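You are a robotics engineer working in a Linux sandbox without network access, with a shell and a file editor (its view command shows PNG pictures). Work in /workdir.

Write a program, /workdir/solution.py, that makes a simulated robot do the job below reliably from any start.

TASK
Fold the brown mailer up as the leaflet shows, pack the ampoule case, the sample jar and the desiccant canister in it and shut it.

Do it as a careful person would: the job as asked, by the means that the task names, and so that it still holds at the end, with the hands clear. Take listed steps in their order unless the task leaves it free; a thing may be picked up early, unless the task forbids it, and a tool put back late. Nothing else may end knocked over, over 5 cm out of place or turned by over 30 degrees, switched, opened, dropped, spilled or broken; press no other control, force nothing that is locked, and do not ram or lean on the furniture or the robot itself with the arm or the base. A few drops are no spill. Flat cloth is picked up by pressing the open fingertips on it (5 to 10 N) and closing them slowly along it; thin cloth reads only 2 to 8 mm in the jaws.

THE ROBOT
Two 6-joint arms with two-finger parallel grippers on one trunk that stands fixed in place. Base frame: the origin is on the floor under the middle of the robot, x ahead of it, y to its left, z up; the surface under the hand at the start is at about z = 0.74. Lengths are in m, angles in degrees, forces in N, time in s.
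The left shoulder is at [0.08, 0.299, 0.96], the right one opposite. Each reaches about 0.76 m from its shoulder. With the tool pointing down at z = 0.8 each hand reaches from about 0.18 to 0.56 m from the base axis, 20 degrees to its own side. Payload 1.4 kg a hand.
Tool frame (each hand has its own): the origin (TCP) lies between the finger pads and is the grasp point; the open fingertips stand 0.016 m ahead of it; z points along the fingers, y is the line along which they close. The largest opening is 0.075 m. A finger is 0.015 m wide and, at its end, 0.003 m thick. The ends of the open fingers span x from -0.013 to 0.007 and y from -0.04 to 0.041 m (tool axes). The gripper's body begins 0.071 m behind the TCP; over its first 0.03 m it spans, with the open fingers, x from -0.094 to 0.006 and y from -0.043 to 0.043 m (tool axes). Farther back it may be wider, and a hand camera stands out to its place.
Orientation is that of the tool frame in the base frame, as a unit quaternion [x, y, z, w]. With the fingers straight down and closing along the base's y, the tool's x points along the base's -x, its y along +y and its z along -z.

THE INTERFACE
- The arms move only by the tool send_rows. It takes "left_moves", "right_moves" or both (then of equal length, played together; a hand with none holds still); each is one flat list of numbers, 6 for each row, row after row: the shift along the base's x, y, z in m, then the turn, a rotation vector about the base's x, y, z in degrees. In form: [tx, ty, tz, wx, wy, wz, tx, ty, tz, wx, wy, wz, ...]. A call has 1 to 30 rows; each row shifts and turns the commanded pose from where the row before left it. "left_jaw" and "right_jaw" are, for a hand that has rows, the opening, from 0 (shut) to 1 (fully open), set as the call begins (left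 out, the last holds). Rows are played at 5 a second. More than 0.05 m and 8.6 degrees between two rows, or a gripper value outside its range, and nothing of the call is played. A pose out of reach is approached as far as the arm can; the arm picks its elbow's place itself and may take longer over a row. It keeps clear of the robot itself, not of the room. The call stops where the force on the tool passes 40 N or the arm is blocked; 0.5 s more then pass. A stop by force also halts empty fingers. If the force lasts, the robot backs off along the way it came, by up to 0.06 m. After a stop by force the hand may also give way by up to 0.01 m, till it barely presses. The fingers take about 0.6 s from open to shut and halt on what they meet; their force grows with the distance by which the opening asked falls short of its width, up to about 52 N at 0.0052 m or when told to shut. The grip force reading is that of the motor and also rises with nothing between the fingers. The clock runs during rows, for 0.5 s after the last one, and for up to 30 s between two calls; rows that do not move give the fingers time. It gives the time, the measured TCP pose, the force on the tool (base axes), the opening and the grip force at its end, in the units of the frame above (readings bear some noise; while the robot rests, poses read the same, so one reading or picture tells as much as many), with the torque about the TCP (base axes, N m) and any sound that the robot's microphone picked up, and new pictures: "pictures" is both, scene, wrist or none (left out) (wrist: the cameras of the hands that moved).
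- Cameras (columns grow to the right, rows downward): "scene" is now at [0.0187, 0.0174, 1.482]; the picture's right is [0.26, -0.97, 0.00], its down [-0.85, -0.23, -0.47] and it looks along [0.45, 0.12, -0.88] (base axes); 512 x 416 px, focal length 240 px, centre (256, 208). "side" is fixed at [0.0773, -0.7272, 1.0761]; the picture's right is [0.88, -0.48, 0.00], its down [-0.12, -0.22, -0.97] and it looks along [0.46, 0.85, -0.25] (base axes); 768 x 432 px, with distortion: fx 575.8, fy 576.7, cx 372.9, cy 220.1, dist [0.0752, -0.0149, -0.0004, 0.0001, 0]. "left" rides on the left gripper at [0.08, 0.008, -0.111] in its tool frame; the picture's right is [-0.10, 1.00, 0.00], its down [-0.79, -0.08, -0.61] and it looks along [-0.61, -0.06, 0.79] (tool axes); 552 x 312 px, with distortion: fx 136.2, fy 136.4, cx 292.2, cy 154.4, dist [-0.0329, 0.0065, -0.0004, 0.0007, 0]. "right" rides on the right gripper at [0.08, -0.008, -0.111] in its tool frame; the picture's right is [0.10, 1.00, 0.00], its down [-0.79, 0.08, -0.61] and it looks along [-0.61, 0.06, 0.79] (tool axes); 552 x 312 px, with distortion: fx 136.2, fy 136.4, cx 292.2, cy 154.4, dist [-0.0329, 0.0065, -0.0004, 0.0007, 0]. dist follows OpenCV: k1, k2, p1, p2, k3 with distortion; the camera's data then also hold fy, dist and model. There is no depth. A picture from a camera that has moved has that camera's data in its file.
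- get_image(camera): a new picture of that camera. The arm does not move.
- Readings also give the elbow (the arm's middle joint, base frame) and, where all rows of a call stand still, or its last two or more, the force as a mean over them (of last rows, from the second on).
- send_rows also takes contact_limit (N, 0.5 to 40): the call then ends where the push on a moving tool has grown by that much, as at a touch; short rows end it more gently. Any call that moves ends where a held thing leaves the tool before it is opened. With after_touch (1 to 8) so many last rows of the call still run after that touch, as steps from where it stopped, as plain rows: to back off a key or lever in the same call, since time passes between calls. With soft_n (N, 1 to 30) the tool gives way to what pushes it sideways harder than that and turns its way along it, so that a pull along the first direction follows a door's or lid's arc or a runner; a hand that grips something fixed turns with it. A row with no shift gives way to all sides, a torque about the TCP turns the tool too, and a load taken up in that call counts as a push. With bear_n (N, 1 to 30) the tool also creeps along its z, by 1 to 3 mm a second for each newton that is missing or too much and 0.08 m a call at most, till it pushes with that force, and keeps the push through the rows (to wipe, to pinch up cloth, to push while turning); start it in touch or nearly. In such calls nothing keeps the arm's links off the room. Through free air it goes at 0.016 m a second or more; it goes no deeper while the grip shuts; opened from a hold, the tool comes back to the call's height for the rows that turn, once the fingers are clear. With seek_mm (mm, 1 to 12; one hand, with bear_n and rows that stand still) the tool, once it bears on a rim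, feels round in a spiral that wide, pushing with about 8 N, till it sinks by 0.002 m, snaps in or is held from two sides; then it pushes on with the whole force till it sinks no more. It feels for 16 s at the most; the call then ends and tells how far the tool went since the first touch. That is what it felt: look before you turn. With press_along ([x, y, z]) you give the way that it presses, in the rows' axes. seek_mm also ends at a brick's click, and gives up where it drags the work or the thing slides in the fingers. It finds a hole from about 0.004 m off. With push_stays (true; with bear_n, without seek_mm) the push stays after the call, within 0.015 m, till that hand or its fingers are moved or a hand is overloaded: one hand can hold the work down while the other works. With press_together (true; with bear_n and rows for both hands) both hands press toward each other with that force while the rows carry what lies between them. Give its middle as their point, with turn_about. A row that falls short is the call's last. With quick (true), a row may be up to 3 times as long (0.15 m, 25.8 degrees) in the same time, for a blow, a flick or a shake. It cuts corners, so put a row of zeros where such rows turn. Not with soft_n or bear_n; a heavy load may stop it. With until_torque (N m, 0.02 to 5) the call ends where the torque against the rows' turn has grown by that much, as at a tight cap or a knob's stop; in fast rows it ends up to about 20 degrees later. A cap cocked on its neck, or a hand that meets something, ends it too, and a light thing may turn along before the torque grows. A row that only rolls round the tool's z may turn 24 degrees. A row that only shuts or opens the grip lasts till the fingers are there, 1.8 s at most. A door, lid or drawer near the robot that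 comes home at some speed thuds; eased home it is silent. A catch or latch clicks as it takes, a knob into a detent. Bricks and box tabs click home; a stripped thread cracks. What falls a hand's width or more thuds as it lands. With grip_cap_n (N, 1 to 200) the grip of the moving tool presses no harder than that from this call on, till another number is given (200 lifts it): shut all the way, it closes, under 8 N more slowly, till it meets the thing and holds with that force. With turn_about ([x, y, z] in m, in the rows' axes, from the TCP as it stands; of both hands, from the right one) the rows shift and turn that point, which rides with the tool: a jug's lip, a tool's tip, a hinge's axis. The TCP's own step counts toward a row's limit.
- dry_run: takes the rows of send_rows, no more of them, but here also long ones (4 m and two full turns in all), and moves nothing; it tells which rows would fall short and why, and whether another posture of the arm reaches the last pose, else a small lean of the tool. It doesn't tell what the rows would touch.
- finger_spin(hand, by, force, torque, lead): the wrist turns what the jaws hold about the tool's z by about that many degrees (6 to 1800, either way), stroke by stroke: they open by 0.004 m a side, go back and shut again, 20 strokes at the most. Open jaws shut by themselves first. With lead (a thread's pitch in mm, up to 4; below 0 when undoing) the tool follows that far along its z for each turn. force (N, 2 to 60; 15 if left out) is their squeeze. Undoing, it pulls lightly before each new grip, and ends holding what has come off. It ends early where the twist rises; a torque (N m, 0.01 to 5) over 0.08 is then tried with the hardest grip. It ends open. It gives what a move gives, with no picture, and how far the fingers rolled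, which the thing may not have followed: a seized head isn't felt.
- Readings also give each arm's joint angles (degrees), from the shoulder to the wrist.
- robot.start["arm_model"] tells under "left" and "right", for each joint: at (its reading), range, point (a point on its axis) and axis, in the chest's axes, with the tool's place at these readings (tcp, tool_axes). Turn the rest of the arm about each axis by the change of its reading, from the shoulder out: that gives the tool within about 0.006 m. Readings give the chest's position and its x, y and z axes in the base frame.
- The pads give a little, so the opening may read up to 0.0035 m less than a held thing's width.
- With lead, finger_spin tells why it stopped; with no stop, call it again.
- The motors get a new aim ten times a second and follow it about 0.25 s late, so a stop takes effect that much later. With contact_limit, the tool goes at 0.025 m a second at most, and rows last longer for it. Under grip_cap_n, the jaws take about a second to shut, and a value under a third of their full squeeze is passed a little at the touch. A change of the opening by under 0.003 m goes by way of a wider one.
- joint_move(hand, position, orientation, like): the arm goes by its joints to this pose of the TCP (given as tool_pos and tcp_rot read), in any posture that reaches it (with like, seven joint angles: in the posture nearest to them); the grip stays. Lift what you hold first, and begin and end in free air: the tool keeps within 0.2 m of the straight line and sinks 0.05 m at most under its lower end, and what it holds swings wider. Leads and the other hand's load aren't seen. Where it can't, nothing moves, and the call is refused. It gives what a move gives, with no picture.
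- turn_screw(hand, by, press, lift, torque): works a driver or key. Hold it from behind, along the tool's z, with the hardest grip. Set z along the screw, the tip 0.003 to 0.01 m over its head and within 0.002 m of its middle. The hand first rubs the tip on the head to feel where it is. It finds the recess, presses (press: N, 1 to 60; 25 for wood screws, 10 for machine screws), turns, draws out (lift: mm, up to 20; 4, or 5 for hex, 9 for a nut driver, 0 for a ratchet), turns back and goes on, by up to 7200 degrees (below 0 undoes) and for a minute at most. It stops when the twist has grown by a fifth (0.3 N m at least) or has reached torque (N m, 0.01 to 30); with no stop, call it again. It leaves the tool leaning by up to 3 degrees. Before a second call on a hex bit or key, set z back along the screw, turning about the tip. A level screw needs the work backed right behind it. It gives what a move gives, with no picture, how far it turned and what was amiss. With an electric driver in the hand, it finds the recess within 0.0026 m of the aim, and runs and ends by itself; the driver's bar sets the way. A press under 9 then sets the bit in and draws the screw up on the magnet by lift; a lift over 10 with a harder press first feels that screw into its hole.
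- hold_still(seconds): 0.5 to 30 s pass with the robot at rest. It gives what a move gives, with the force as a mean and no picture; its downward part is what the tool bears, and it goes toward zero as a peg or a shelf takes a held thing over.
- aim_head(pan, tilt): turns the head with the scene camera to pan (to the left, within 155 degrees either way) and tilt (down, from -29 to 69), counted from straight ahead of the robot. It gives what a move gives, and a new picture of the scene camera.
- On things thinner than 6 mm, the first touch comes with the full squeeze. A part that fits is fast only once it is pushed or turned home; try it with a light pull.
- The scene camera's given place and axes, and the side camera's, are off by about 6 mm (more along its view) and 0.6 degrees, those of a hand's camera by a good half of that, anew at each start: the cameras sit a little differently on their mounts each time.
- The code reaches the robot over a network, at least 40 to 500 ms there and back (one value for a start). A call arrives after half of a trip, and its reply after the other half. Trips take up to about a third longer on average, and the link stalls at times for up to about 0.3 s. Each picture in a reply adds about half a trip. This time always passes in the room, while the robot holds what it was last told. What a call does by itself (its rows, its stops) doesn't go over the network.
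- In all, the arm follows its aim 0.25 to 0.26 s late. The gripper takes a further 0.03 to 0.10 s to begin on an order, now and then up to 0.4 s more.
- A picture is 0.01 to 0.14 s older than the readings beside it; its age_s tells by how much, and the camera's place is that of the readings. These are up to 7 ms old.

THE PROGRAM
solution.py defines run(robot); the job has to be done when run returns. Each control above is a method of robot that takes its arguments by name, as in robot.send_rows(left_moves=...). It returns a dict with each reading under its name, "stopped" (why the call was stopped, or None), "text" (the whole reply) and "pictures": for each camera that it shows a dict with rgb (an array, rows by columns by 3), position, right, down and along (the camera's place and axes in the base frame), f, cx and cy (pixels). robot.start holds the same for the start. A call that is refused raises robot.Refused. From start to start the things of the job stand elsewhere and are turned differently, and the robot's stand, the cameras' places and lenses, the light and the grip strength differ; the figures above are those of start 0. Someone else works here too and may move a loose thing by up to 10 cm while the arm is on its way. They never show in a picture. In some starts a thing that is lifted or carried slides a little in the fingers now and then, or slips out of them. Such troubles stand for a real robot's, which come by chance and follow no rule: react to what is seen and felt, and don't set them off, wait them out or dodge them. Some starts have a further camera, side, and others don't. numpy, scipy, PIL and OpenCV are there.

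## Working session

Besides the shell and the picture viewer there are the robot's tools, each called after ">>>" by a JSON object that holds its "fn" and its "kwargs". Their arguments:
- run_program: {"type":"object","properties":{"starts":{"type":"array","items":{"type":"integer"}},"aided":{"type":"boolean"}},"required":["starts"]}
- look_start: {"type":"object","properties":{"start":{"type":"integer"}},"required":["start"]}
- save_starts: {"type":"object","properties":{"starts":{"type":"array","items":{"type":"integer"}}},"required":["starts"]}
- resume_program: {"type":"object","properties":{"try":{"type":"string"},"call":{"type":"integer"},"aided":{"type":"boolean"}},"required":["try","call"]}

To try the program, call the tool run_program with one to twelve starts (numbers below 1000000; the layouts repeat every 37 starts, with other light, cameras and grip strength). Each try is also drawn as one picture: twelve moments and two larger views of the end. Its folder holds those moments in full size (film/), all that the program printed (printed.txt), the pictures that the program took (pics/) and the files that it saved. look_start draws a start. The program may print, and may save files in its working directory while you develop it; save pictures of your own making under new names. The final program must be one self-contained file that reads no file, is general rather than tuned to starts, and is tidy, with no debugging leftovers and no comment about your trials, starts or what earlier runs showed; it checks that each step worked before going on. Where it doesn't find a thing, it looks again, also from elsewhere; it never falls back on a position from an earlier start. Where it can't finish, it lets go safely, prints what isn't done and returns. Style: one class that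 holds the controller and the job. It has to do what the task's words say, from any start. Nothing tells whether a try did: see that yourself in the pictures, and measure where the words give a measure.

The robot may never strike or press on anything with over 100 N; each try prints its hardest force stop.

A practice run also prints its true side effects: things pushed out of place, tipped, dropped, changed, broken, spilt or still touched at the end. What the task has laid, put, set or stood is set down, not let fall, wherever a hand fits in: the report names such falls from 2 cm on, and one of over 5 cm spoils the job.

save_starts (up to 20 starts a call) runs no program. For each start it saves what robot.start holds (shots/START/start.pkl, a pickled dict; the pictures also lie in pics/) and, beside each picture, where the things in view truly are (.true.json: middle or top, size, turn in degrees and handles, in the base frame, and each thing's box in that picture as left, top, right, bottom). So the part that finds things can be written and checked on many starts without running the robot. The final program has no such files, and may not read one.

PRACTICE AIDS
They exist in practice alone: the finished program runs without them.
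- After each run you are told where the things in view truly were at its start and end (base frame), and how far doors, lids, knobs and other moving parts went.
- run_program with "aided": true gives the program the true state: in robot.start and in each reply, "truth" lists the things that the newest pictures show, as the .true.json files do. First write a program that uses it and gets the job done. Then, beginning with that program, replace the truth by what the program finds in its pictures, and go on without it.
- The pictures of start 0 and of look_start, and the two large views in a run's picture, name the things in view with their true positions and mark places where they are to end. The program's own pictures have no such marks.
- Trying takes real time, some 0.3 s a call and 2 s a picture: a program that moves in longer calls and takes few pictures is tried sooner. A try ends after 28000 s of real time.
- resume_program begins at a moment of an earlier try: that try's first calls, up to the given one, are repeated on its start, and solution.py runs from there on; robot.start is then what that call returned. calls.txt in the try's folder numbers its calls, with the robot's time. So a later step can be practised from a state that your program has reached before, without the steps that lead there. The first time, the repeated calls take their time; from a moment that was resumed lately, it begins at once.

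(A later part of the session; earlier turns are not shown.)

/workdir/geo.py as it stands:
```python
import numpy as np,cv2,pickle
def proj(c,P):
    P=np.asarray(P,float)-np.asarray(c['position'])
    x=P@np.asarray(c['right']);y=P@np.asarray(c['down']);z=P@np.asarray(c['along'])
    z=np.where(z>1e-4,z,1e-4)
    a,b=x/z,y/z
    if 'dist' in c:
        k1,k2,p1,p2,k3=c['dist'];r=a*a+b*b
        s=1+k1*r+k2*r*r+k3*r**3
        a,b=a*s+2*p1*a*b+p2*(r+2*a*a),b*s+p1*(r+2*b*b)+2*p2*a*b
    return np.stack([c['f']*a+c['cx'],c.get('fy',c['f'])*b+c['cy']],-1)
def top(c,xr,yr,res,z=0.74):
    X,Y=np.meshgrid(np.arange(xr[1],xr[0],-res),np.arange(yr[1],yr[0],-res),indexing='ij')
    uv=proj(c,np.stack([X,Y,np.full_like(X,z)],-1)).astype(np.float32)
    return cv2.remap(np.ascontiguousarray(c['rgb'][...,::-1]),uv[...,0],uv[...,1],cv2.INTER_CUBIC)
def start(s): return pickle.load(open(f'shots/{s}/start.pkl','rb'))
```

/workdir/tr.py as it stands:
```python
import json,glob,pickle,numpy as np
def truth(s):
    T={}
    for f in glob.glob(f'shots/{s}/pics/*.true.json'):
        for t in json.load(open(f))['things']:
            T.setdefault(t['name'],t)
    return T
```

```bash
cd /workdir; cat core.py
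```

```text
"""Fold a roll-end mailer, pack it and shut it.  Lengths are in mm, angles in degrees, forces in N."""
import re

import cv2
import numpy as np
from scipy.ndimage import gaussian_filter, map_coordinates
from scipy.spatial.transform import Rotation

inv, norm = np.linalg.inv, np.linalg.norm

# ---------------------------------------------------------------- geometry


def rot(vector):
    return cv2.Rodrigues(np.radians(np.asarray(vector, float)))[0]


def rotvec(matrix):
    return Rotation.from_matrix(matrix[:3, :3]).as_rotvec(degrees=True)


def pose(position=(0, 0, 0), matrix=np.eye(3)):
    out = np.eye(4)
    out[:3, :3], out[:3, 3] = matrix, position
    return out


def nudge(six):
    return pose(six[:3], rot(six[3:]))


def about(point, vector):
    matrix = rot(vector)
    return pose(point - matrix @ point, matrix)


def apply(frame, points):
    return np.asarray(points, float) @ frame[:3, :3].T + frame[:3, 3]


def blend(a, b, t):
    return pose(a[:3, 3] + t * (b[:3, 3] - a[:3, 3]), rot(t * rotvec(b @ inv(a))) @ a[:3, :3])


def wrap(angle):
    return (angle + 180) % 360 - 180


def cosd(angle):
    return np.cos(np.radians(angle))


def sind(angle):
    return np.sin(np.radians(angle))


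def atand(y, x):
    return np.degrees(np.arctan2(y, x))


def attitude(heading, pitch=0, lean=0):
    """Hand whose camera looks along heading; pitch swings its tip ahead, lean swings it to the left."""
    return rot((0, 0, heading)) @ rot((lean, 0, 0)) @ rot((0, 180 - pitch, 0))


def project(picture, points):
    """Pixels of points given in the camera's frame."""
    depth = np.maximum(points[..., 2], 1e-3)
    a, b = points[..., 0] / depth, points[..., 1] / depth
    if 'dist' in picture:
        k1, k2, p1, p2, k3 = picture['dist']
        r = np.minimum(a * a + b * b, 8)
        s = 1 + r * (k1 + r * (k2 + r * k3))
        a, b = a * s + 2 * p1 * a * b + p2 * (r + 2 * a * a), b * s + p1 * (r + 2 * b * b) + 2 * p2 * a * b
    return np.stack([picture['f'] * a + picture['cx'], picture.get('fy', picture['f']) * b + picture['cy']], -1)


def sample(image, pixels, outside=np.nan):
    return map_coordinates(image, [pixels[..., 1], pixels[..., 0]], order=1, cval=outside)


# ---------------------------------------------------------------- the arms

HANDS = ('left', 'right')
SIDE, OTHER = {'left': 1, 'right': -1}, {'left': 'right', 'right': 'left'}
TABLE = 740.0
TIP = pose((1, -0.7, 16))                                     # middle of the fingertips in the tool frame
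UPPER, FORE, FORE_BEND = 264.0, np.hypot(245, 60), atand(60, 245)
STIFFNESS = np.radians([80, 70, 80, 16, 16, 10]) * 1000       # N mm per degree
FRICTION = np.array([0.3, 0.72, 0.52, 0.48, 0.52, 0.45])      # degrees by which each joint trails
FLEX = 0.09                                                   # give of the links, as a share of the joints'
LOWEST, HIGHEST = np.array([-148, -88, 2, -88, 2, -118]), np.array([173, 118, 175, 88, 178, 118])
# A finger's outline as its camera sees it: height along the tool, thickness, slanted edge.
FINGER = np.array([[12, 6, 0, -6, -12, -20, -28, -36, -44],
                   [3.22, 4.19, 5.25, 6.31, 7.55, 10.74, 14.08, 17.43, 20.77],
                   [-7.28, -12.69, -17.86, -21.71, -25.56, -30.65, -35.86, -41.87, -47.39]]).T


def forward(hand, angles):
    """Tool pose, and a point on and the direction of each joint's axis."""
    s = SIDE[hand]
    points = np.array([[60, 300 * s, 920], [80, 300 * s, 960], [80, 300 * s, 1224], [325, 300 * s, 1284],
                       [399, 300 * s, 1284], [399, 300 * s, 1284]], float)
    axes = np.array([[0, 0, -s], [0, 1, 0], [0, 1, 0], [0, 1, 0], [0, 0, s], [-s, 0, 0]], float)
    frame = np.eye(4)
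    for i, angle in enumerate(angles - np.array([0, 0, 90, 0, 90, 0])):
        step = about(points[i], axes[i] * angle)
        points[i], axes[i] = apply(frame, points[i]), frame[:3, :3] @ axes[i]
        frame = frame @ step
    return frame @ pose((565.4, 300 * s, 1240), rot((0, 90, 0))), points, axes


def inverse(hand, tool):
    """Joint angles for a tool pose, and how much reach is left."""
    s, x, z = SIDE[hand], tool[:3, 0], tool[:3, 2]
    wrist = tool[:3, 3] - 166.4 * z - 44 * x - (60, 300 * s, 960)
    azimuth = atand(wrist[1], wrist[0])
    out, across = np.array([cosd(azimuth), sind(azimuth), 0]), np.array([-sind(azimuth), cosd(azimuth), 0])
    link = z - across * (z @ across)
    link /= norm(link)
    down = np.cross(across, link)
    r, h = (wrist - 74 * link) @ out - 20, (wrist - 74 * link)[2]
    span = min(np.hypot(r, h), UPPER + FORE - 1e-3)
    rise = atand(h, r) + np.degrees(np.arccos(np.clip((UPPER ** 2 + span ** 2 - FORE ** 2) / (2 * UPPER * span), -1, 1)))
    q2 = 90 - rise
    q3 = 90 + FORE_BEND - q2 - atand(h - UPPER * sind(rise), r - UPPER * cosd(rise))
    q4 = wrap(90 - atand(link[2], link @ out) - q2 - q3)
    q5 = 90 + s * np.degrees(np.arcsin(z @ across))
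    q6 = -s * atand(np.cross(down, x) @ z, down @ x)
    return np.array([-s * azimuth, q2, q3, q4, q5, q6]), UPPER + FORE - np.hypot(r, h)


# ---------------------------------------------------------------- the mailer
# Its frame: origin under the middle of the floor, u along its length, v toward the lid, z up.

CARD = 3.0
SPRING = 1.15                                                 # N mm that each mm of a crease bears


def make_panels():
    """name: (parent, point on its crease, crease direction, anticlockwise outline) in the flat blank."""
    def both(half):
        return half + [(-u, v) for u, v in half[::-1] if u]

    panels = {'floor': (None, None, None, both([(93.3, -54), (93.3, 54)])),
              'front': ('floor', (0, -54), (-1, 0), both([(0, -101.5), (7, -104.4), (10, -111.3), (90, -111.3), (90, -54)])),
              'back': ('floor', (0, 54), (1, 0), both([(90, 54), (90, 112.2)])),
              'lid': ('back', (0, 112.2), (1, 0), both([(82, 112.2), (82, 216.8)])),
              'tuck': ('lid', (0, 216.8), (1, 0), both([(77, 216.8), (77, 250), (72, 262.5), (59, 268)]))}
    ear = [(90, 56.5), (135, 57), (138, 60), (138, 94), (118, 108.5), (90, 109.5)]
    wing = [(82, 113), (96, 118), (110, 130), (121, 146), (130, 165), (130, 193), (82, 209)]
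    inner = [(158, -51), (213.5, -48.5), (213.5, -38), (216.5, -36), (216.5, -20), (213.5, -18)]
    for hand, s in (('left', -1), ('right', 1)):
        for name, parent, outline in (
                ('front ear', 'front', [(u, -v) for u, v in ear[:1] + ear[:0:-1]]), ('back ear', 'back', ear),
                ('wing', 'lid', wing), ('outer', 'floor', [(93.3, -56), (151.3, -54.5), (151.3, 54.5), (93.3, 56)]),
                ('rim', hand + ' outer', [(151.3, -51.5), (158, -51), (158, 51), (151.3, 51.5)]),
                ('inner', hand + ' rim', inner + [(u, -v) for u, v in inner[::-1]])):
            panels[hand + ' ' + name] = (parent, (s * outline[0][0], 0), (0, -s), [(s * u, v) for u, v in outline[::s]])
    return panels


PANELS = make_panels()
NAMES = list(PANELS)


def make_blank():
    """A map of which panel lies where, points along the panels' edges, and which creases carry which panel."""
    chart = np.full((800, 900), -1, np.int16)
    edges, carried = [], np.eye(len(NAMES), dtype=bool)
    for k, (parent, _, _, outline) in enumerate(PANELS.values()):
        outline = np.array(outline, float)
        cv2.fillPoly(chart, [np.round((outline + (225, 120)) * 2).astype(np.int32)], k)
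        if parent:
            carried[k] |= carried[NAMES.index(parent)]
        for a, b in zip(outline, np.roll(outline, -1, 0)):
            length = norm(b - a)
            along = (b - a) / length
            edges += [[k, *(a + t * along), along[1], -along[0]]
                      for t in np.linspace(2.5, length - 2.5, max(int(length / 5), 1)) if length > 6]
    return chart, np.array(edges), carried


CHART, EDGES, CARRIED = make_blank()


def panel_frames(box, angles):
    """Where each panel's part of the flat blank has gone."""
    frames = [box]
    for (parent, point, axis, _), angle in zip(list(PANELS.values())[1:], angles):
        frames.append(frames[NAMES.index(parent)] @ about(np.r_[point, CARD / 2], np.r_[axis, 0] * angle))
    return np.array(frames)


def hinge_at(point, outward, rising=(0, 0, 1)):
    """A frame on a crease: x runs out along the unfolded panel, y the way it is folded."""
    return pose(point, np.array([outward, rising, np.cross(outward, rising)], float).T)


def around(hinge, angle, radius, matrix, back=0, push=0, grip=0):
    """A waypoint behind a panel at that angle, pushing it on, and toward its crease with grip."""
    frame = hinge @ pose(matrix=rot((0, 0, angle)))
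    return apply(frame, (radius, -back, 0)), matrix, frame[:3, :3] @ (-grip, push, 0)


def first_hit(frames, eye, points):
    """For rays from the eye through points: where they first meet card, as a share of the way to the point."""
    best = np.full(len(points), np.inf)
    for k, frame in enumerate(inv(frames)):
        a, ray = apply(frame, eye), (points - eye) @ frame[:3, :3].T
        t = (CARD / 2 - a[2]) / np.where(abs(ray[:, 2]) < 1e-6, 1e-6, ray[:, 2])
        cell = np.clip(np.round((a[:2] + t[:, None] * ray[:, :2] + (225, 120)) * 2), 0, (899, 799)).astype(int)
        best = np.where((CHART[cell[:, 1], cell[:, 0]] == k) & (t > 0), np.minimum(best, t), best)
    return best


# ---------------------------------------------------------------- what is estimated
# Per arm: joint offsets, base, tool and camera mount; the head camera; one picture's own error; the mailer.

ARM = {'left': slice(0, 24), 'right': slice(24, 48)}
HEAD, SHOT, BOX, CREASES = slice(48, 54), slice(54, 60), slice(60, 63), slice(63, 62 + len(NAMES))
ARM_MEAN = [0, 0.5, 0.8, 0, 0, 0] + [0, 0, 0, 0, -0.9, 0] + [0, 0, -2, 0, 0, 0] + [0] * 6
ARM_SPREAD = [0.4, 0.5, 0.5, 2, 1.6, 1.6] + [10, 3, 3, 0.4, 0.4, 0.4] + [1, 1, 1, 0.3, 0.3, 1] + [2.5, 2.5, 5] + [0.25] * 3
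SHOT_SPREAD = [0.7] * 3 + [0.2] * 3


class Setback(Exception):
    """A step did not work."""


class Packer:
    def __init__(self, robot):
        self.robot, self.now = robot, robot.start
        self.x = np.r_[ARM_MEAN, ARM_MEAN, np.zeros(CREASES.stop - 48)]
        self.cov = np.diag(np.r_[ARM_SPREAD, ARM_SPREAD, [5] * 3, [0.5] * 3, SHOT_SPREAD, 8, 8, 2,
                                 [0.3] * (len(NAMES) - 1)] ** 2)
        self.mount = {h: inv(self.read(h)) @ self.stated(self.now['pictures'][h]) for h in HANDS}
        self.sent, self.aim, self.angles, self.slack = {}, {}, {}, {}
        for hand in HANDS:
            self.restart(hand)

    # ------------------------------------------------------------ readings and estimates

    def read(self, hand):
        return pose(1000 * np.array(self.now[hand + '_tool_pos']),
                    Rotation.from_quat(self.now[hand + '_tcp_rot']).as_matrix())

    def gap(self, hand):
        return 1000 * self.now[hand + '_finger_gap']

    @staticmethod
    def stated(picture):
        axes = np.array([picture[k] for k in ('right', 'down', 'along')]).T
        return pose(1000 * np.array(picture['position']), Rotation.from_matrix(axes).as_matrix())

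    def arm_errors(self, hand, x):
        e, base = x[ARM[hand]], np.array([60, 300 * SIDE[hand], 920])
        return e[:6], pose(e[6:9]) @ about(base, e[9:12]), nudge(e[12:18]), nudge(e[18:])

    def tool(self, hand, angles, x):
        offsets, base, tool, _ = self.arm_errors(hand, x)
        return base @ forward(hand, angles + offsets)[0] @ tool

    def tip(self, hand):
        """Where the fingertips really are."""
        return self.tool(hand, inverse(hand, self.read(hand))[0] - FLEX * self.strain(hand), self.x) @ TIP

    def strain(self, hand):
        """How far a load holds each joint back from its command."""
        return inverse(hand, self.sent[hand])[0] - self.slack[hand] - inverse(hand, self.read(hand))[0]

    def levers(self, hand, angles):
        tool, points, axes = forward(hand, angles)
        return np.cross(axes, (tool @ TIP)[:3, 3] - points)

    def effort(self, hand):
        """The force with which the fingertips push, in the mailer's frame."""
        levers = self.levers(hand, inverse(hand, self.read(hand))[0]) / (STIFFNESS * FRICTION)[:, None]
        return np.linalg.lstsq(levers, self.strain(hand) / FRICTION, rcond=None)[0] @ self.box()[:3, :3]

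    def where(self, hand, frame=np.eye(4)):
        """The fingertips in a frame that is given in the mailer's."""
        return (inv(self.box() @ frame) @ self.tip(hand))[:3, 3]

    def motor_angles(self, hand, tip):
        offsets, base, tool, _ = self.arm_errors(hand, self.x)
        angles, reach = inverse(hand, inv(base) @ tip @ inv(tool @ TIP))
        return angles - offsets, reach

    def box(self, x=None):
        px, py, yaw = (self.x if x is None else x)[BOX]
        return pose((px, py, TABLE), rot((0, 0, yaw)))

    def crease(self, name):
        return self.x[CREASES.start + NAMES.index(name) - 1]

    def assume(self, part, mean, spread):
        """Forget what was known of a part of the estimate and start it anew."""
        if isinstance(part, str):
            part = slice(CREASES.start + NAMES.index(part) - 1, CREASES.start + NAMES.index(part))
        self.x[part] = mean
        self.cov[part, :] = self.cov[:, part] = 0
        self.cov[part, part] = np.diag(np.broadcast_to(np.square(spread), self.x[part].shape))

    def loosen(self, shift, turn):
        """The mailer may have moved by about so much."""
        self.cov[BOX, BOX] += np.diag([shift, shift, turn]) ** 2

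    # ------------------------------------------------------------ seeing

    def shoot(self, camera):
        """A picture, with the joint readings that go with it."""
        picture = self.now['pictures'].get(camera) or self.robot.get_image(camera=camera)['pictures'][camera]
        rgb = picture['rgb'].astype(np.float32)
        return dict(picture, name=camera, brown=gaussian_filter(rgb[..., 0] - rgb[..., 1], 0.6),
                    light=gaussian_filter(rgb.mean(2), 0.6),
                    angles=inverse(camera, self.read(camera))[0] if camera in HANDS else None)

    def camera(self, picture, x=None):
        x, name = self.x if x is None else x, picture['name']
        if name not in HANDS:
            return self.stated(picture) @ nudge(x[HEAD]) @ nudge(x[SHOT])
        return (self.tool(name, picture['angles'], x) @ TIP @ nudge(x[SHOT]) @ inv(TIP)
                @ self.mount[name] @ nudge(x[ARM[name]][18:]))

    def twists(self, frame_of, x, parts):
        """How a frame moves with each number of the estimate."""
        out, back = np.zeros((6, len(x))), inv(frame_of(x))
        for i in np.r_[parts]:
            step = frame_of(x + 0.01 * np.eye(len(x))[i]) @ back
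            out[:, i] = 100 * np.r_[step[:3, 3], step[2, 1], step[0, 2], step[1, 0]]
        return out

    @staticmethod
    def edge_motion(picture, camera, points, along, outward):
        """Pixels of edge points, the edge's normals there, and how a twist moves them along these."""
        back = inv(camera)
        pixels, *moved = [project(picture, apply(back, points + 0.1 * d)) for d in (0, along, outward, *np.eye(3))]
        tangent, out, *shifts = 10 * (np.array(moved) - pixels)
        normal = tangent[:, ::-1] * (1, -1) / (norm(tangent, axis=1)[:, None] + 1e-9)
        normal *= np.sign((normal * out).sum(1))[:, None]
        gain = (np.array(shifts) * normal).sum(2).T
        return pixels, normal, gain, np.c_[gain, np.cross(points, gain)]

    def card_edges(self, picture, x):
        """The mailer's outline as the picture should show it."""
        camera, frames = self.camera(picture, x), panel_frames(self.box(x), x[CREASES])
        eye, panel = camera[:3, 3], EDGES[:, 0].astype(int)
        u, v, up, origin = frames[panel][:, :3].transpose(2, 0, 1)
        middle = origin + EDGES[:, 1:2] * u + EDGES[:, 2:3] * v + CARD / 2 * up
        outward = EDGES[:, 3:4] * u + EDGES[:, 4:5] * v
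        hidden_cut = ((eye - middle) * outward).sum(1) < 0
        points = middle + up * (CARD / 2 * hidden_cut * np.sign(((eye - middle) * up).sum(1)))[:, None]
        pixels, normal, gain, motion = self.edge_motion(picture, camera, points, np.cross(up, outward), outward)
        pixel = gain / ((gain * gain).sum(1)[:, None] + 1e-9)
        seen = (apply(inv(camera), points)[:, 2] > 30) & np.isfinite(sample(picture['light'], pixels))
        keep = np.flatnonzero(seen)
        behind, beside, within = (first_hit(frames, eye, middle[keep] + k * pixel[keep]) for k in (1.5, 4, -2))
        keep = keep[np.isinf(behind) & np.isinf(beside) & np.isfinite(within)]
        parts = (ARM[picture['name']] if picture['name'] in HANDS else HEAD, SHOT)
        twists = self.twists(self.box, x, BOX) - self.twists(lambda y: self.camera(picture, y), x, parts)
        jacobian = motion[keep] @ twists
        for k, (_, point, axis, _) in enumerate(list(PANELS.values())[1:], 1):
            spin = np.radians(frames[k][:3, :2] @ axis)
            twist = np.r_[np.cross(apply(frames[k], (*point, CARD / 2)), spin), spin]
            jacobian[:, CREASES.start + k - 1] = motion[keep] @ twist * CARRIED[panel[keep], k]
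        return pixels[keep], normal[keep], jacobian, panel[keep]

    def finger_edges(self, picture, x):
        """The open fingers' outline as their own camera should show it."""
        hand, half = picture['name'], self.gap(picture['name']) / 2
        z, thick, slant = FINGER.T
        lines = []
        for s in (1, -1):
            for line, out in ((np.c_[6 + 0 * z, s * (half + thick), z], s), (np.c_[slant, s * half + 0 * z, z], -s)):
                lines += [(p, line[-1] - line[0], (0, out, 0)) for p in line]
            lines += [((5, s * (half + 0.8), 16), (0, 1, 0), (0, 0, 1))] * 4
        points, along, outward = np.array(lines, float).transpose(1, 0, 2)

        def mount(y):
            return self.mount[hand] @ nudge(y[ARM[hand]][18:])

        pixels, normal, _, motion = self.edge_motion(picture, mount(x), points + (0, -0.7, 0), along, outward)
        return pixels, normal, -motion @ self.twists(mount, x, np.r_[ARM[hand]][18:]), np.zeros(len(pixels), int)

    @staticmethod
    def edge_offsets(image, light, pixels, normal, reach):
        """How far out along each normal the image falls most steeply; nan where no edge shows."""
        steps = np.arange(-reach.max() - 1.5, reach.max() + 1.51, 0.25)
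        line = pixels[:, None] + steps[None, :, None] * normal[:, None]
        profile, steps = sample(image, line), steps[6:-6]
        fall = np.nan_to_num(profile[:, :-12] - profile[:, 12:])
        if light is not None:
            shade = sample(light, line, 0)
            fall[np.minimum(shade[:, :-12], shade[:, 12:]) < 0.4 * np.nanmedian(shade[:, 0])] = 0
        best = (fall * np.exp(-0.5 * (steps / reach[:, None]) ** 2) * (abs(steps) <= reach[:, None])).argmax(1)
        peak = fall[np.arange(len(best)), best]
        weight = np.clip(fall - 0.6 * peak[:, None], 0, None) * (abs(np.arange(len(steps)) - best[:, None]) < 8)
        return np.where(peak > 12, (weight * steps).sum(1) / (weight.sum(1) + 1e-9), np.nan)

    def fit(self, picture, edges, image, light=None, noise=1.0):
        """Refine the estimate until the edges lie where the picture has them; gives their last offsets."""
        self.assume(SHOT, 0, SHOT_SPREAD)
        prior, x = inv(self.cov), self.x.copy()
        for share in (1, 0.7, 0.45, 0.3, 0.15, 0.05):
            pixels, normal, jacobian, panel = edges(picture, x)
            if len(pixels) < 10:
                return np.zeros(0), np.zeros(0, int)
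            spread = np.sqrt(((jacobian @ self.cov) * jacobian).sum(1))
            reach = np.clip(2 + 2.5 * share * np.minimum(spread, 10), 2.5, None)
            offsets = self.edge_offsets(image, light, pixels, normal, reach)
            found = np.isfinite(offsets)
            a, b, scale = jacobian[found], offsets[found], reach[found] / 4
            step = np.zeros(len(x))
            for width in (3, 2, 1, 1, 1):
                weight = 1 / (1 + ((b - a @ step) / (width * scale)) ** 2) / noise ** 2
                information = prior + a.T @ (a * weight[:, None])
                step = np.linalg.solve(information, a.T @ (weight * b) - prior @ (x - self.x))
            x += step
        self.x, self.cov = x, inv(information)
        self.cov = (self.cov + self.cov.T) / 2
        return offsets - jacobian @ step, panel

    def fit_card(self, picture):
        return self.fit(picture, self.card_edges, picture['brown'], picture['light'])

    def fit_fingers(self, picture):
        return self.fit(picture, self.finger_edges, -picture['light'], noise=0.5)

    # ------------------------------------------------------------ moving

    def restart(self, hand):
        """Take the hand's present place as the one it was sent to."""
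        self.sent[hand] = self.read(hand)
        self.angles[hand], self.slack[hand] = inverse(hand, self.sent[hand])[0], np.zeros(6)
        self.aim[hand] = (self.tip(hand), np.zeros(3))

    def at(self, point, matrix, force=(0, 0, 0)):
        """A waypoint given in the mailer's frame: fingertips there, pushing with that force."""
        box = self.box()
        return box @ pose(point, matrix), box[:3, :3] @ force

    def command(self, hand, tip, force):
        """The pose to send so that the soft, sticky joints bring the fingertips there and push with that force."""
        angles = self.motor_angles(hand, tip)[0]
        angles = angles + (1 + FLEX) * self.levers(hand, angles) @ force / STIFFNESS
        self.slack[hand] = np.clip(self.slack[hand] + 3 * (angles - self.angles[hand]), -FRICTION, FRICTION)
        self.angles[hand] = angles
        return forward(hand, angles + self.slack[hand])[0]

    def route(self, hand, waypoints, step):
        """The waypoints with enough others between them for one row each."""
        path, (a, pull) = [], self.aim[hand]
        for b, push in waypoints:
            count = int(max(norm(b[:3, 3] - a[:3, 3]) / step, norm(rotvec(b @ inv(a))) / 6.5, norm(push - pull) / 5) + 0.99)
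            path += [(blend(a, b, t), pull + t * (push - pull)) for t in np.linspace(0, 1, max(count, 1) + 1)[1:]]
            a, pull = b, push
        return path

    def plan_rows(self, routes, rest, braced):
        """The rows for these routes, each with the number of its waypoint; a braced hand pushes against the other."""
        rows = []
        for i in range(max(map(len, routes.values())) + rest):
            goals = {}
            for hand, route in routes.items():
                self.aim[hand] = route[min(i, len(route) - 1)]
                goals[hand] = self.command(hand, *self.aim[hand])
                if braced:
                    tip, press = self.aim[braced]
                    goals[braced] = self.command(braced, tip, press - self.aim[hand][1] * (0.5, 0.5, 0))
            steps = {h: np.r_[(goal - self.sent[h])[:3, 3] / 1000, rotvec(goal @ inv(self.sent[h]))]
                     for h, goal in goals.items()}
            parts = 1 + int(max(max(norm(s[:3]) / 0.049, norm(s[3:]) / 8.5) for s in steps.values()))
            rows += parts * [(i, {h: s / parts for h, s in steps.items()})]
            self.sent.update(goals)
        return rows

    def move(self, paths, step=35, jaws=None, rest=0, braced=None, pictures='none', again=2, **options):
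        """Take one or both hands through their waypoints; gives why they stopped early, or None."""
        routes = {hand: self.route(hand, waypoints, step) for hand, waypoints in paths.items()}
        rows = self.plan_rows(routes, rest, braced)
        for first in range(0, len(rows), 30):
            call = {h + '_moves': [float(v) for _, row in rows[first:first + 30] for v in row[h]] for h in rows[0][1]}
            call.update({h + '_jaw': gap / 75 for h, gap in (jaws or {}).items()}, **options)
            self.now = self.robot.send_rows(pictures=pictures if first + 30 >= len(rows) else 'none', **call)
            reason = self.now['stopped']
            if reason:
                holding = {h: [(tip, 0.9 * push)] for h, (tip, push) in self.aim.items() if h not in paths and push.any()}
                for hand in HANDS:
                    self.restart(hand)
                if holding and again:
                    self.move(holding, again=0)
                row = re.search(r'row (\d+)', reason)
                if again and row and any(f'({h} hand)' in reason for h in holding):
                    done = rows[min(first + int(row[1]) - 1, len(rows) - 1)][0]
                    rest_of = {h: route[min(done, len(route) - 1):] for h, route in routes.items()}
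                    return self.move(rest_of, step, jaws, rest, braced, pictures, again - 1, **options)
                return reason
            if 'out of reach' in self.now['text']:
                for hand in paths:
                    self.restart(hand)
                return 'out of reach'
        return None

    def go(self, hand, waypoints, step=35, jaw=None, **options):
        return self.move({hand: [self.at(*w) for w in waypoints]}, step, None if jaw is None else {hand: jaw}, **options)

    # ------------------------------------------------------------ folding

    def polar(self, hand, hinge, back=0):
        """Angle and radius round a crease of the card that the fingertips stand so far behind."""
        x, y, _ = self.where(hand, hinge)
        radius = np.sqrt(max(x * x + y * y - back * back, 1))
        return (atand(y, x) + atand(back, radius) + 90) % 360 - 90, radius

    def swing(self, hand, hinge, radius, goal, matrix, length, back=4, grip=0, stride=22, slip=14, extra=0):
        """Push a panel round its crease in strides, each with the force that the last one showed to be needed."""
        def needed(angle):
            return SPRING * length * min(angle / 12, 1) / radius

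        angle = self.polar(hand, hinge, back)[0]
        for _ in range(int((goal - angle) / stride) + 5):
            aim = min(angle + stride, goal + 2)
            self.go(hand, [around(hinge, a, radius, matrix, back, needed(a) + extra, grip)
                           for a in np.linspace(max(angle, 0), aim, 4)[1:]], step=15, braced=OTHER[hand])
            angle, reached = self.polar(hand, hinge, back)
            extra = np.clip(self.effort(hand) @ hinge[:3, :3] @ (-sind(angle), cosd(angle), 0) - needed(angle), -1.5, 12)
            self.note('swing', hand, aim, angle, reached, extra, needed(angle))
            if abs(reached - radius) > slip:
                return False
            if angle > goal - 3:
                return True
        return False
```

```bash
cd /workdir; cat dev.py mock.py solution.py
```

```text
import pickle,numpy as np,cv2,traceback,copy
from core import *
import core
np.set_printoptions(precision=1,suppress=True,linewidth=220)
TN={'front wall':'front','back wall':'back','lid':'lid','tuck flap':'tuck'}
for h in HANDS: TN.update({h+' front ear':h+' front ear',h+' back ear':h+' back ear',h+' lid wing':h+' wing',h+' outer wall':h+' outer',h+' wall top':h+' rim',h+' inner wall':h+' inner'})
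def short(n): w=n.split(); return n if len(w)==1 else w[0][0].upper()+(''.join(a[0] for a in w[1:]) if len(w)>2 else w[1][:3])
def truth_of(r):
    A={};B=None
    for t in r.get('truth',[]):
        if t['name']=='brown mailer': B=np.array([t['centre'][0]*1e3,t['centre'][1]*1e3,t['yaw'],t['tilt']])
        elif 'now' in t and t['name'][13:] in TN: A[TN[t['name'][13:]]]=t['now']
    return B,A
def overlay(P,pic,k=2,edges=True):
    im=cv2.resize(np.ascontiguousarray(pic['rgb'][...,::-1]),None,fx=k,fy=k,interpolation=cv2.INTER_CUBIC)
    if edges:
        for p in P.card_edges(pic,P.x)[0]: cv2.circle(im,tuple(np.round((p+0.5)*k-0.5).astype(int).tolist()),1,(255,0,255),-1)
    return im
class Tap:
    """logs every call"""
    def __init__(s,r,n=0): s.r=r; s.start=r.start; s.log=[]; s.n=n; s.Refused=getattr(r,'Refused',Exception); s.truth=r.start
    def __getattr__(s,name):
        def f(**k):
            r=getattr(s.r,name)(**k); s.log.append((name,k,r)); s.n+=name!='dry_run'
            if r.get('truth'): s.truth=r
            return r
        return f
class Dev(Packer):
    def __init__(s,robot,state=None):
        if state: s.robot=Tap(robot); s.now=robot.start
        else: super().__init__(Tap(robot))
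        s.mock=getattr(robot,'mock',None) is True; s.f=open('out.txt','w'); s.shots=[]; s.data=[]; s.true={}
        if state:
            d=pickle.load(open(state,'rb')); s.robot.n=d.pop('n'); d.pop('last'); s.__dict__.update(d)
    def save(s,name):
        if s.mock: return
        d={k:v for k,v in s.__dict__.items() if k not in('robot','now','f','shots','data','mock')}
        pickle.dump(dict(d,n=s.robot.n,last={k:v for k,v in s.now.items() if k!='pictures'}),open('/workdir/st/%s.pkl'%name,'wb')); s.say('SAVED',name,'call',s.robot.n)
    def say(s,*a): print(*a,file=s.f,flush=True)
    def tr(s):
        B,A=truth_of(s.robot.truth); s.true.update(A)
        return ('' if B is None else 'M%d,%d,%d/%d '%tuple(B))+' '.join('%s=%.0f'%(short(k),v) for k,v in sorted(A.items()) if abs(v)>0.9)
    def cheat(s,box=False,angles=True):
        B,A=truth_of(s.robot.truth); s.true.update(A)
        if box and B is not None: s.assume(BOX,B[:3],[1,1,.5])
        if angles:
            for k,v in s.true.items(): s.assume(k,v,0.5 if k in A else 5)
    def move(s,paths,step=35,jaws=None,rest=0,*a,tag=None,**o):
        if a: s.say('  RESUMED')
        why=super().move(paths,step,jaws,rest,*a,**o)
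        if tag or why:
            for h in paths:
                B=inv(s.box()); t=(B@s.tip(h))[:3,3]; snd=[l for l in s.now['text'].split('\n') if any(w in l for w in('sound','heard','short','reach','meet'))]
                s.say(s.robot.n,tag,h[0].upper(),t,'e',t-(B@paths[h][-1][0])[:3,3],'F',s.effort(h),'g%.1f'%s.gap(h),s.tr(),why or '',*snd)
        return why
    def note(s,*a):
        hs=[h for h in a if isinstance(h,str) and h in HANDS]
        s.say(s.robot.n,*[('%.1f'%v if isinstance(v,(float,np.floating)) else v) for v in a],*(['F',s.effort(hs[0]),'o',s.where(OTHER[hs[0]])] if hs else []),s.tr(),*s.sounds())
    def sounds(s): return [l for l in s.now['text'].split('\n') if any(w in l for w in('sound','heard','short','reach','meet'))]
    def both(s,l,r,step=35,jaws=None,**o): return s.move({'left':[s.at(*p) for p in l],'right':[s.at(*p) for p in r]},step,jaws,**o)
    def see(s,*cams,show=False,fingers=False,cheat=True):
        if s.mock: return
        for c in cams:
            p=s.shoot(c)
            if cheat: s.cheat()
            s.data.append(dict(pic={k:v for k,v in p.items() if k not in('brown','light')},x=s.x.copy(),cov=s.cov.copy(),mount=s.mount,true=dict(s.true),B=truth_of(s.robot.truth)[0],n=s.robot.n))
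            if fingers and c in HANDS: s.fit_fingers(p)
            r,_=s.fit_card(p); s.say('  see',c,len(r),(abs(np.nan_to_num(r,nan=9))<1).sum(),s.x[BOX])
            if show: s.add(overlay(s,p,2)[:560,150:959] if c in HANDS else overlay(s,p))
    def add(s,im):
        im=cv2.resize(im,(520,360),interpolation=cv2.INTER_AREA if im.shape[0]>360 else cv2.INTER_CUBIC); cv2.putText(im,str(s.robot.n),(4,18),0,0.6,(0,0,255),2); s.shots.append(im)
    def snap(s,cam='side',at=(0,0,30),half=(130,90)):
        if s.mock: return
        c=s.robot.get_image(camera=cam)['pictures'][cam]; im=np.ascontiguousarray(c['rgb'][...,::-1])
        if cam in HANDS: return s.add(im[:250,110:470])
        u,v=project(c,apply(inv(s.stated(c))@s.box(),at)); s.add(cv2.getRectSubPix(im,(2*half[0],2*half[1]),(float(u),float(v))))
    def done(s):
        pickle.dump(s.robot.log,open('log.pkl','wb')); pickle.dump(s.data,open('data.pkl','wb'))
        S=s.shots or [np.zeros((10,10,3),np.uint8)]; S=S+[S[0]*0]*(-len(S)%3); im=np.vstack([np.hstack(S[i:i+3]) for i in range(0,len(S),3)])
        cv2.imwrite('/workdir/v/last.png',im); cv2.imwrite('shots.png',im)
        s.f.close(); open('/workdir/v/last.txt','w').write(open('out.txt').read())
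def low(p,R,g,F=(0,0,0)):
    y=R[:,1]*np.sign(R[2,1]); return (np.array(p)+y*g/2,R,F)
import sys,pickle,numpy as np,kin,core
from dev import *
from geo import start
from tr import truth
def clear(S,frames):
    o={}
    for k,(n,v) in enumerate(PANELS.items()):
        Q=apply(inv(frames[k]),S[:,:3]); P=np.array(v[3],float); E=np.roll(P,-1,0)-P
        d=Q[:,None,:2]-P; t=np.clip((d*E).sum(2)/(E*E).sum(1),0,1); e=norm(d-t[...,None]*E,axis=2).min(1)
        c=np.clip(np.round((Q[:,:2]+(225,120))*2),0,(899,799)).astype(int); e[CHART[c[:,1],c[:,0]]==k]=0
        o[short(n)]=(np.hypot(e,Q[:,2]-1.5)-1.5-S[:,3]).min()
    return o
def body(h,tip,gap):
    M=tip@inv(TIP); M=M.copy(); M[:3,3]/=1e3; S,q,m=kin.body(h,M,gap/1e3); return S,q,m
class Rob:
    mock=True
    def __init__(s,st): s.start=st
    def __getattr__(s,n): return lambda **k:s.start
class Mock:
    t=0; card=False
    def move(s,paths,step=35,jaws=None,rest=0,tag=None,**o):
        s.g=getattr(s,'g',None) or {h:Packer.gap(s,h) for h in HANDS}; s.g.update(jaws or {}); w={}
        R={h:s.route(h,p,step) for h,p in paths.items()}; n=max(map(len,R.values())); s.t+=0.2*(n+rest)+0.8
        def lo(k,v): w[k]=min(w.get(k,1e9),v)
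        for i in range(n):
            for h in R: s.aim[h]=R[h][min(i,len(R[h])-1)]
            B={h:body(h,s.aim[h][0],s.g[h]) for h in HANDS}; lo('arms',kin.dist(B['left'][0],B['right'][0])*1e3)
            s.cm=getattr(s,'cm',{h:s.sent[h] for h in HANDS})
            for h in R:
                s.cm[h]=s.command(h,*s.aim[h])
                if o.get('braced'): b=o['braced']; s.cm[b]=s.command(b,s.aim[b][0],s.aim[b][1]-s.aim[h][1]*(.5,.5,0))
            lo('cmd',kin.dist(*[body(h,s.cm[h]@TIP,s.g[h])[0] for h in HANDS])*1e3)
            for h in R:
                S,q,m=B[h]; qc,mc=inverse(h,s.cm[h]); lo(h[0]+'reach',min(m*1e3,mc)); lo(h[0]+'lim',np.minimum(qc-LOWEST,HIGHEST-qc).min()+12); lo(h[0]+'plate',kin.plate(S)*1e3)
                S=S*1e3; far=norm(S[:,:3]-s.aim[h][0][:3,3],axis=1)>75; lo(h[0]+'table',(S[far,2]-S[far,3]-740).min()+10)
                if s.card:
                    for k,v in clear(S,panel_frames(s.box(),s.x[CREASES])).items():
                        if v<4: lo(h[0]+':'+k,v)
        t=' '.join('%s=%.0f'%kv for kv in w.items() if kv[1]<(45 if kv[0]=='arms' else 20))
        if t: print(tag or [(h[0],s.where(h).round()) for h in R],t)
    def note(s,*a): pass
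    def effort(s,h): return s.aim[h][1]@s.box()[:3,:3]
    def tip(s,h): return s.aim[h][0] if h in s.aim else Packer.tip(s,h)
if __name__=='__main__':
    import exp
    if exp.STATE: st=pickle.load(open(exp.STATE,'rb'))['last']; st['pictures']=start(0)['pictures']
    else: st=start(int(sys.argv[1])); st['truth']=list(truth(int(sys.argv[1])).values())
    class MD(Mock,getattr(exp,'Exp',Dev)): pass
    P=MD(Rob(st),exp.STATE); exp.main(P); print('time',round(P.t))
import sys; sys.path.insert(0,'/workdir')
import traceback
import dev,exp
def run(robot):
    P=getattr(exp,'Exp',dev.Dev)(robot,exp.STATE)
    try: exp.main(P)
    except Exception: P.say(traceback.format_exc())
    P.done()
```

>>> {"fn": "resume_program", "kwargs": {"try": "015_start36", "call": 5, "aided": true}}

```text
start 36: the program ran to its end; ended at 106 s after 34 calls; force stops 0; side effects: none; picture: runs/026_start36/film.png
truly, at the start (base frame, m): brown mailer middle [0.416, 0.098, 0.741], turned -179.0 degrees; ampoule case middle [0.468, -0.249, 0.749], turned -117.0 degrees; brown mailer inside top [0.416, 0.094, 0.743], turned -179.0 degrees; sample jar middle [0.409, 0.336, 0.752], turned 157.0 degrees; desiccant canister middle [0.53, 0.244, 0.748], turned 15.0 degrees; brown mailer right lid wing middle [0.314, -0.068, 0.741], turned to 0.0 degrees (shut 90.0, open 0.0); brown mailer lid middle [0.417, -0.067, 0.741], turned to -0.0 degrees (shut 90.0, open 0.0); brown mailer tuck flap middle [0.418, -0.144, 0.741], turned to -0.0 degrees (shut 90.0, open 0.0); brown mailer right back ear middle [0.303, 0.015, 0.741], turned to 0.0 degrees (shut 90.0, open 0.0); brown mailer back wall middle [0.416, 0.015, 0.741], turned to -0.0 degrees (shut 90.0, open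 0.0); brown mailer right front ear middle [0.301, 0.178, 0.741], turned to -0.0 degrees (shut 90.0, open 0.0); brown mailer right outer wall middle [0.293, 0.097, 0.741], turned to -0.0 degrees (shut 90.0, open 0.0); brown mailer right wall top middle [0.261, 0.096, 0.741], turned to -0.0 degrees (shut 90.0, open 0.0); brown mailer right inner wall middle [0.229, 0.096, 0.741], turned to -0.0 degrees (shut 90.0, open 0.0); brown mailer left lid wing middle [0.52, -0.066, 0.741], turned to 0.0 degrees (shut 90.0, open 0.0); brown mailer front wall middle [0.415, 0.18, 0.741], turned to 0.0 degrees (shut 90.0, open 0.0)
truly, at the end (base frame, m): brown mailer middle [0.415, 0.098, 0.742], turned -179.0 degrees; ampoule case middle [0.468, -0.249, 0.749], turned -117.0 degrees; brown mailer inside top [0.415, 0.094, 0.743], turned -179.0 degrees; sample jar middle [0.409, 0.336, 0.752], turned 157.0 degrees; desiccant canister middle [0.53, 0.244, 0.748], turned 15.0 degrees; brown mailer tuck flap middle [0.417, -0.144, 0.742], turned to 0.0 degrees (shut 90.0, open 0.0); brown mailer front wall middle [0.414, 0.181, 0.742], turned to 0.2 degrees (shut 90.0, open 0.0); brown mailer right outer wall middle [0.293, 0.097, 0.742], turned to 0.3 degrees (shut 90.0, open 0.0); brown mailer right front ear middle [0.301, 0.179, 0.742], turned to 0.0 degrees (shut 90.0, open 0.0); brown mailer back wall middle [0.416, 0.015, 0.742], turned to 0.0 degrees (shut 90.0, open 0.0); brown mailer lid middle [0.417, -0.066, 0.742], turned to -0.0 degrees (shut 90.0, open 0.0); brown mailer right wall top middle [0.26, 0.097, 0.742], turned to -0.0 degrees (shut 90.0, open 0.0); brown mailer right lid wing middle [0.313, -0.068, 0.742], turned to 0.1 degrees (shut 90.0, open 0.0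); brown mailer right back ear middle [0.302, 0.015, 0.742], turned to 0.0 degrees (shut 90.0, open 0.0); brown mailer right inner wall middle [0.229, 0.096, 0.742], turned to -0.0 degrees (shut 90.0, open 0.0); brown mailer left outer wall middle [0.538, 0.099, 0.742], turned to 0.1 degrees (shut 90.0, open 0.0)
truly, parts that move: brown mailer right lid wing turns from 90 (shut) to 0 (open) degrees: 0 at the start, 0 to 0.1 on the way, 0.1 at the end; brown mailer lid turns from 90 (shut) to 0 (open) degrees: -0 at the start, -0 to 13.7 on the way, -0 at the end; brown mailer tuck flap turns from 90 (shut) to 0 (open) degrees: -0 at the start, -0 to 5.2 on the way, 0 at the end; brown mailer right back ear turns from 90 (shut) to 0 (open) degrees: 0 at the start, 0 to 0 on the way, 0 at the end; brown mailer back wall turns from 90 (shut) to 0 (open) degrees: -0 at the start, -0.4 to 10 on the way, 0 at the end; brown mailer right front ear turns from 90 (shut) to 0 (open) degrees: -0 at the start, -0 to -0 on the way, 0 at the end; brown mailer right outer wall turns from 90 (shut) to 0 (open) degrees: -0 at the start, -0 to 0.3 on the way, 0.3 at the end; brown mailer right wall top turns from 90 (shut) to 0 (open) degrees: -0 at the start, -0 to -0 on the way, -0 at the end
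```

```bash
cd /workdir; cat v/last.txt; ls runs/026_start36
```

```text
6 free R [ 33.5 279.1  49.7] e [ 3.5 -0.9 -0.3] F [-0.4  0.4  0.8] g0.0 M416,98,-179/0  
8 press L [ 33.  -71.1   5. ] e [3.  0.9 0.7] F [ -0.1  -0.2 -20.1] g0.0 M416,98,-179/0  
9 push R [ 31.9 269.3   0.7] e [ 1.9 -0.7  0.7] F [-0.4 -9.  -2.3] g0.0 M416,98,-179/0  
10 lift R [ 31.2 253.4  77.5] e [ 1.2  6.9 -4.5] F [ 0.1 -9.8 -2.2] g0.0 M416,98,-179/0 back=10 lid=14 tuck=5 
    29.2774630850015 2.6405737866831487
11 off R [ 32.4 285.9  22.7] e [ 2.4  2.9 -2.3] F [ 0.  -0.6  1.6] g0.0 M416,98,-179/0 tuck=1 
12 under R [ 32.7 250.9   5.4] e [ 2.7  0.9 -0.6] F [-0.5 -0.8 -0.4] g0.0 M416,98,-179/0  
13 up R [ 29.6  87.2 268.6] e [-0.4 -1.8  6.8] F [-0.4 -0.8 -0. ] g0.0 M416,98,-179/0  
14 down R [ 32.7 281.9  45.4] e [ 2.7 -1.3  0.6] F [-0.3  0.7  0.5] g0.0 M416,98,-179/0  
15 free L [  29.6 -131.2   38.3] e [-0.4 -1.2 -1.7] F [0.5 0.  0.5] g0.0 M416,98,-179/0  
  see right 191 134 [ 414.    98.6 -179. ]
17 press R [33.6 13.   5. ] e [ 3.6 -1.  -0.1] F [ -0.1   0.6 -18.7] g0.0 M415,98,-179/0  
18 under L [ 33.5 -98.8   8.4] e [ 3.5  0.2 -3.5] F [-0.5 -0.6  1.5] g0.0 M415,98,-179/0  
19 swing left 35.8 59.3 45.9 -1.5 4.6 F [-0.5 -0.5  0.9] o [33.6 12.7  6.2] M415,98,-179/0 
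20 swing left 81.3 92.7 47.7 -1.5 4.6 F [ 0.1 -0.6  0.6] o [33.4 12.7  6.3] M415,98,-179/0 
21 swing left 114.7 122.8 48.4 -1.5 4.6 F [-0.1 -1.1  0.5] o [33.7 13.1  6. ] M415,98,-179/0 
22 swing left 136 142.4 43.7 -1.5 4.6 F [-0.5  0.4 -0.6] o [33.3 13.5  5.6] M415,98,-179/0 
23 held M415,98,-179/0 
24 back L [ 30.1 -85.5  76.8] e [ 0.1 -0.5 -3.2] F [ 0.2 -0.3  1. ] g0.0 M415,98,-179/0  
25 free R [ 27.3 291.5  59.6] e [-2.7  1.5 -0.4] F [-1.1 -1.2 -0.7] g0.0 M415,98,-179/0  
27 press L [ 29.8 -21.9   5.3] e [-0.2  0.1  2.1] F [ -0.1   0.1 -16. ] g0.0 M415,98,-179/0  
SAVED a1 call 27
28 under R [ 31.3 250.3   5.4] e [ 1.3  0.3 -0.6] F [-0.7 -0.6 -0.3] g0.0 M415,98,-179/0  
29 up R [ 29.4  49.7 199.1] e [-0.6 -1.4 -0.4] F [ 0.3 -0.3 -0.2] g0.0 M415,98,-179/0  
30 in R [31.8 91.2 14.1] e [ 1.8 -0.8 -1.9] F [0.2 1.3 0.8] g0.0 M415,98,-179/0  
31 swing right 46.6 72.3 50.2 -1.5 4.8 F [-0.3 -0.7  0.3] o [ 30.2 -21.    5.4] M415,98,-179/0 
32 swing right 94.3 101.7 48.9 -1.5 4.8 F [-0.2 -0.9 -0.3] o [ 30.2 -21.2   5.4] M415,98,-179/0 
33 swing right 123.7 129.6 40.0 -1.5 4.8 F [-0.1 -0.3 -0.1] o [ 30.1 -21.4   5.4] M415,98,-179/0 
34 swing right 140 147.9 38.2 -1.5 4.8 F [ 0.2 -0.3 -0.3] o [ 29.6 -22.8   5.4] M415,98,-179/0 
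36 held M415,98,-179/0 
37 back R [ 32.  282.5  52.6] e [2.  2.5 2.6] F [-1.2 -2.2 -1.3] g0.0 M415,98,-179/0  
38 free L [ 30.3 -19.3  78.9] e [ 0.3  2.7 -1.1] F [-0.3 -0.4 -0.2] g0.0 M415,98,-179/0  
SAVED a2 call 38
calls.txt
data.pkl
film
film.png
log.pkl
out.txt
pics
printed.txt
shots.png
solution.py
```

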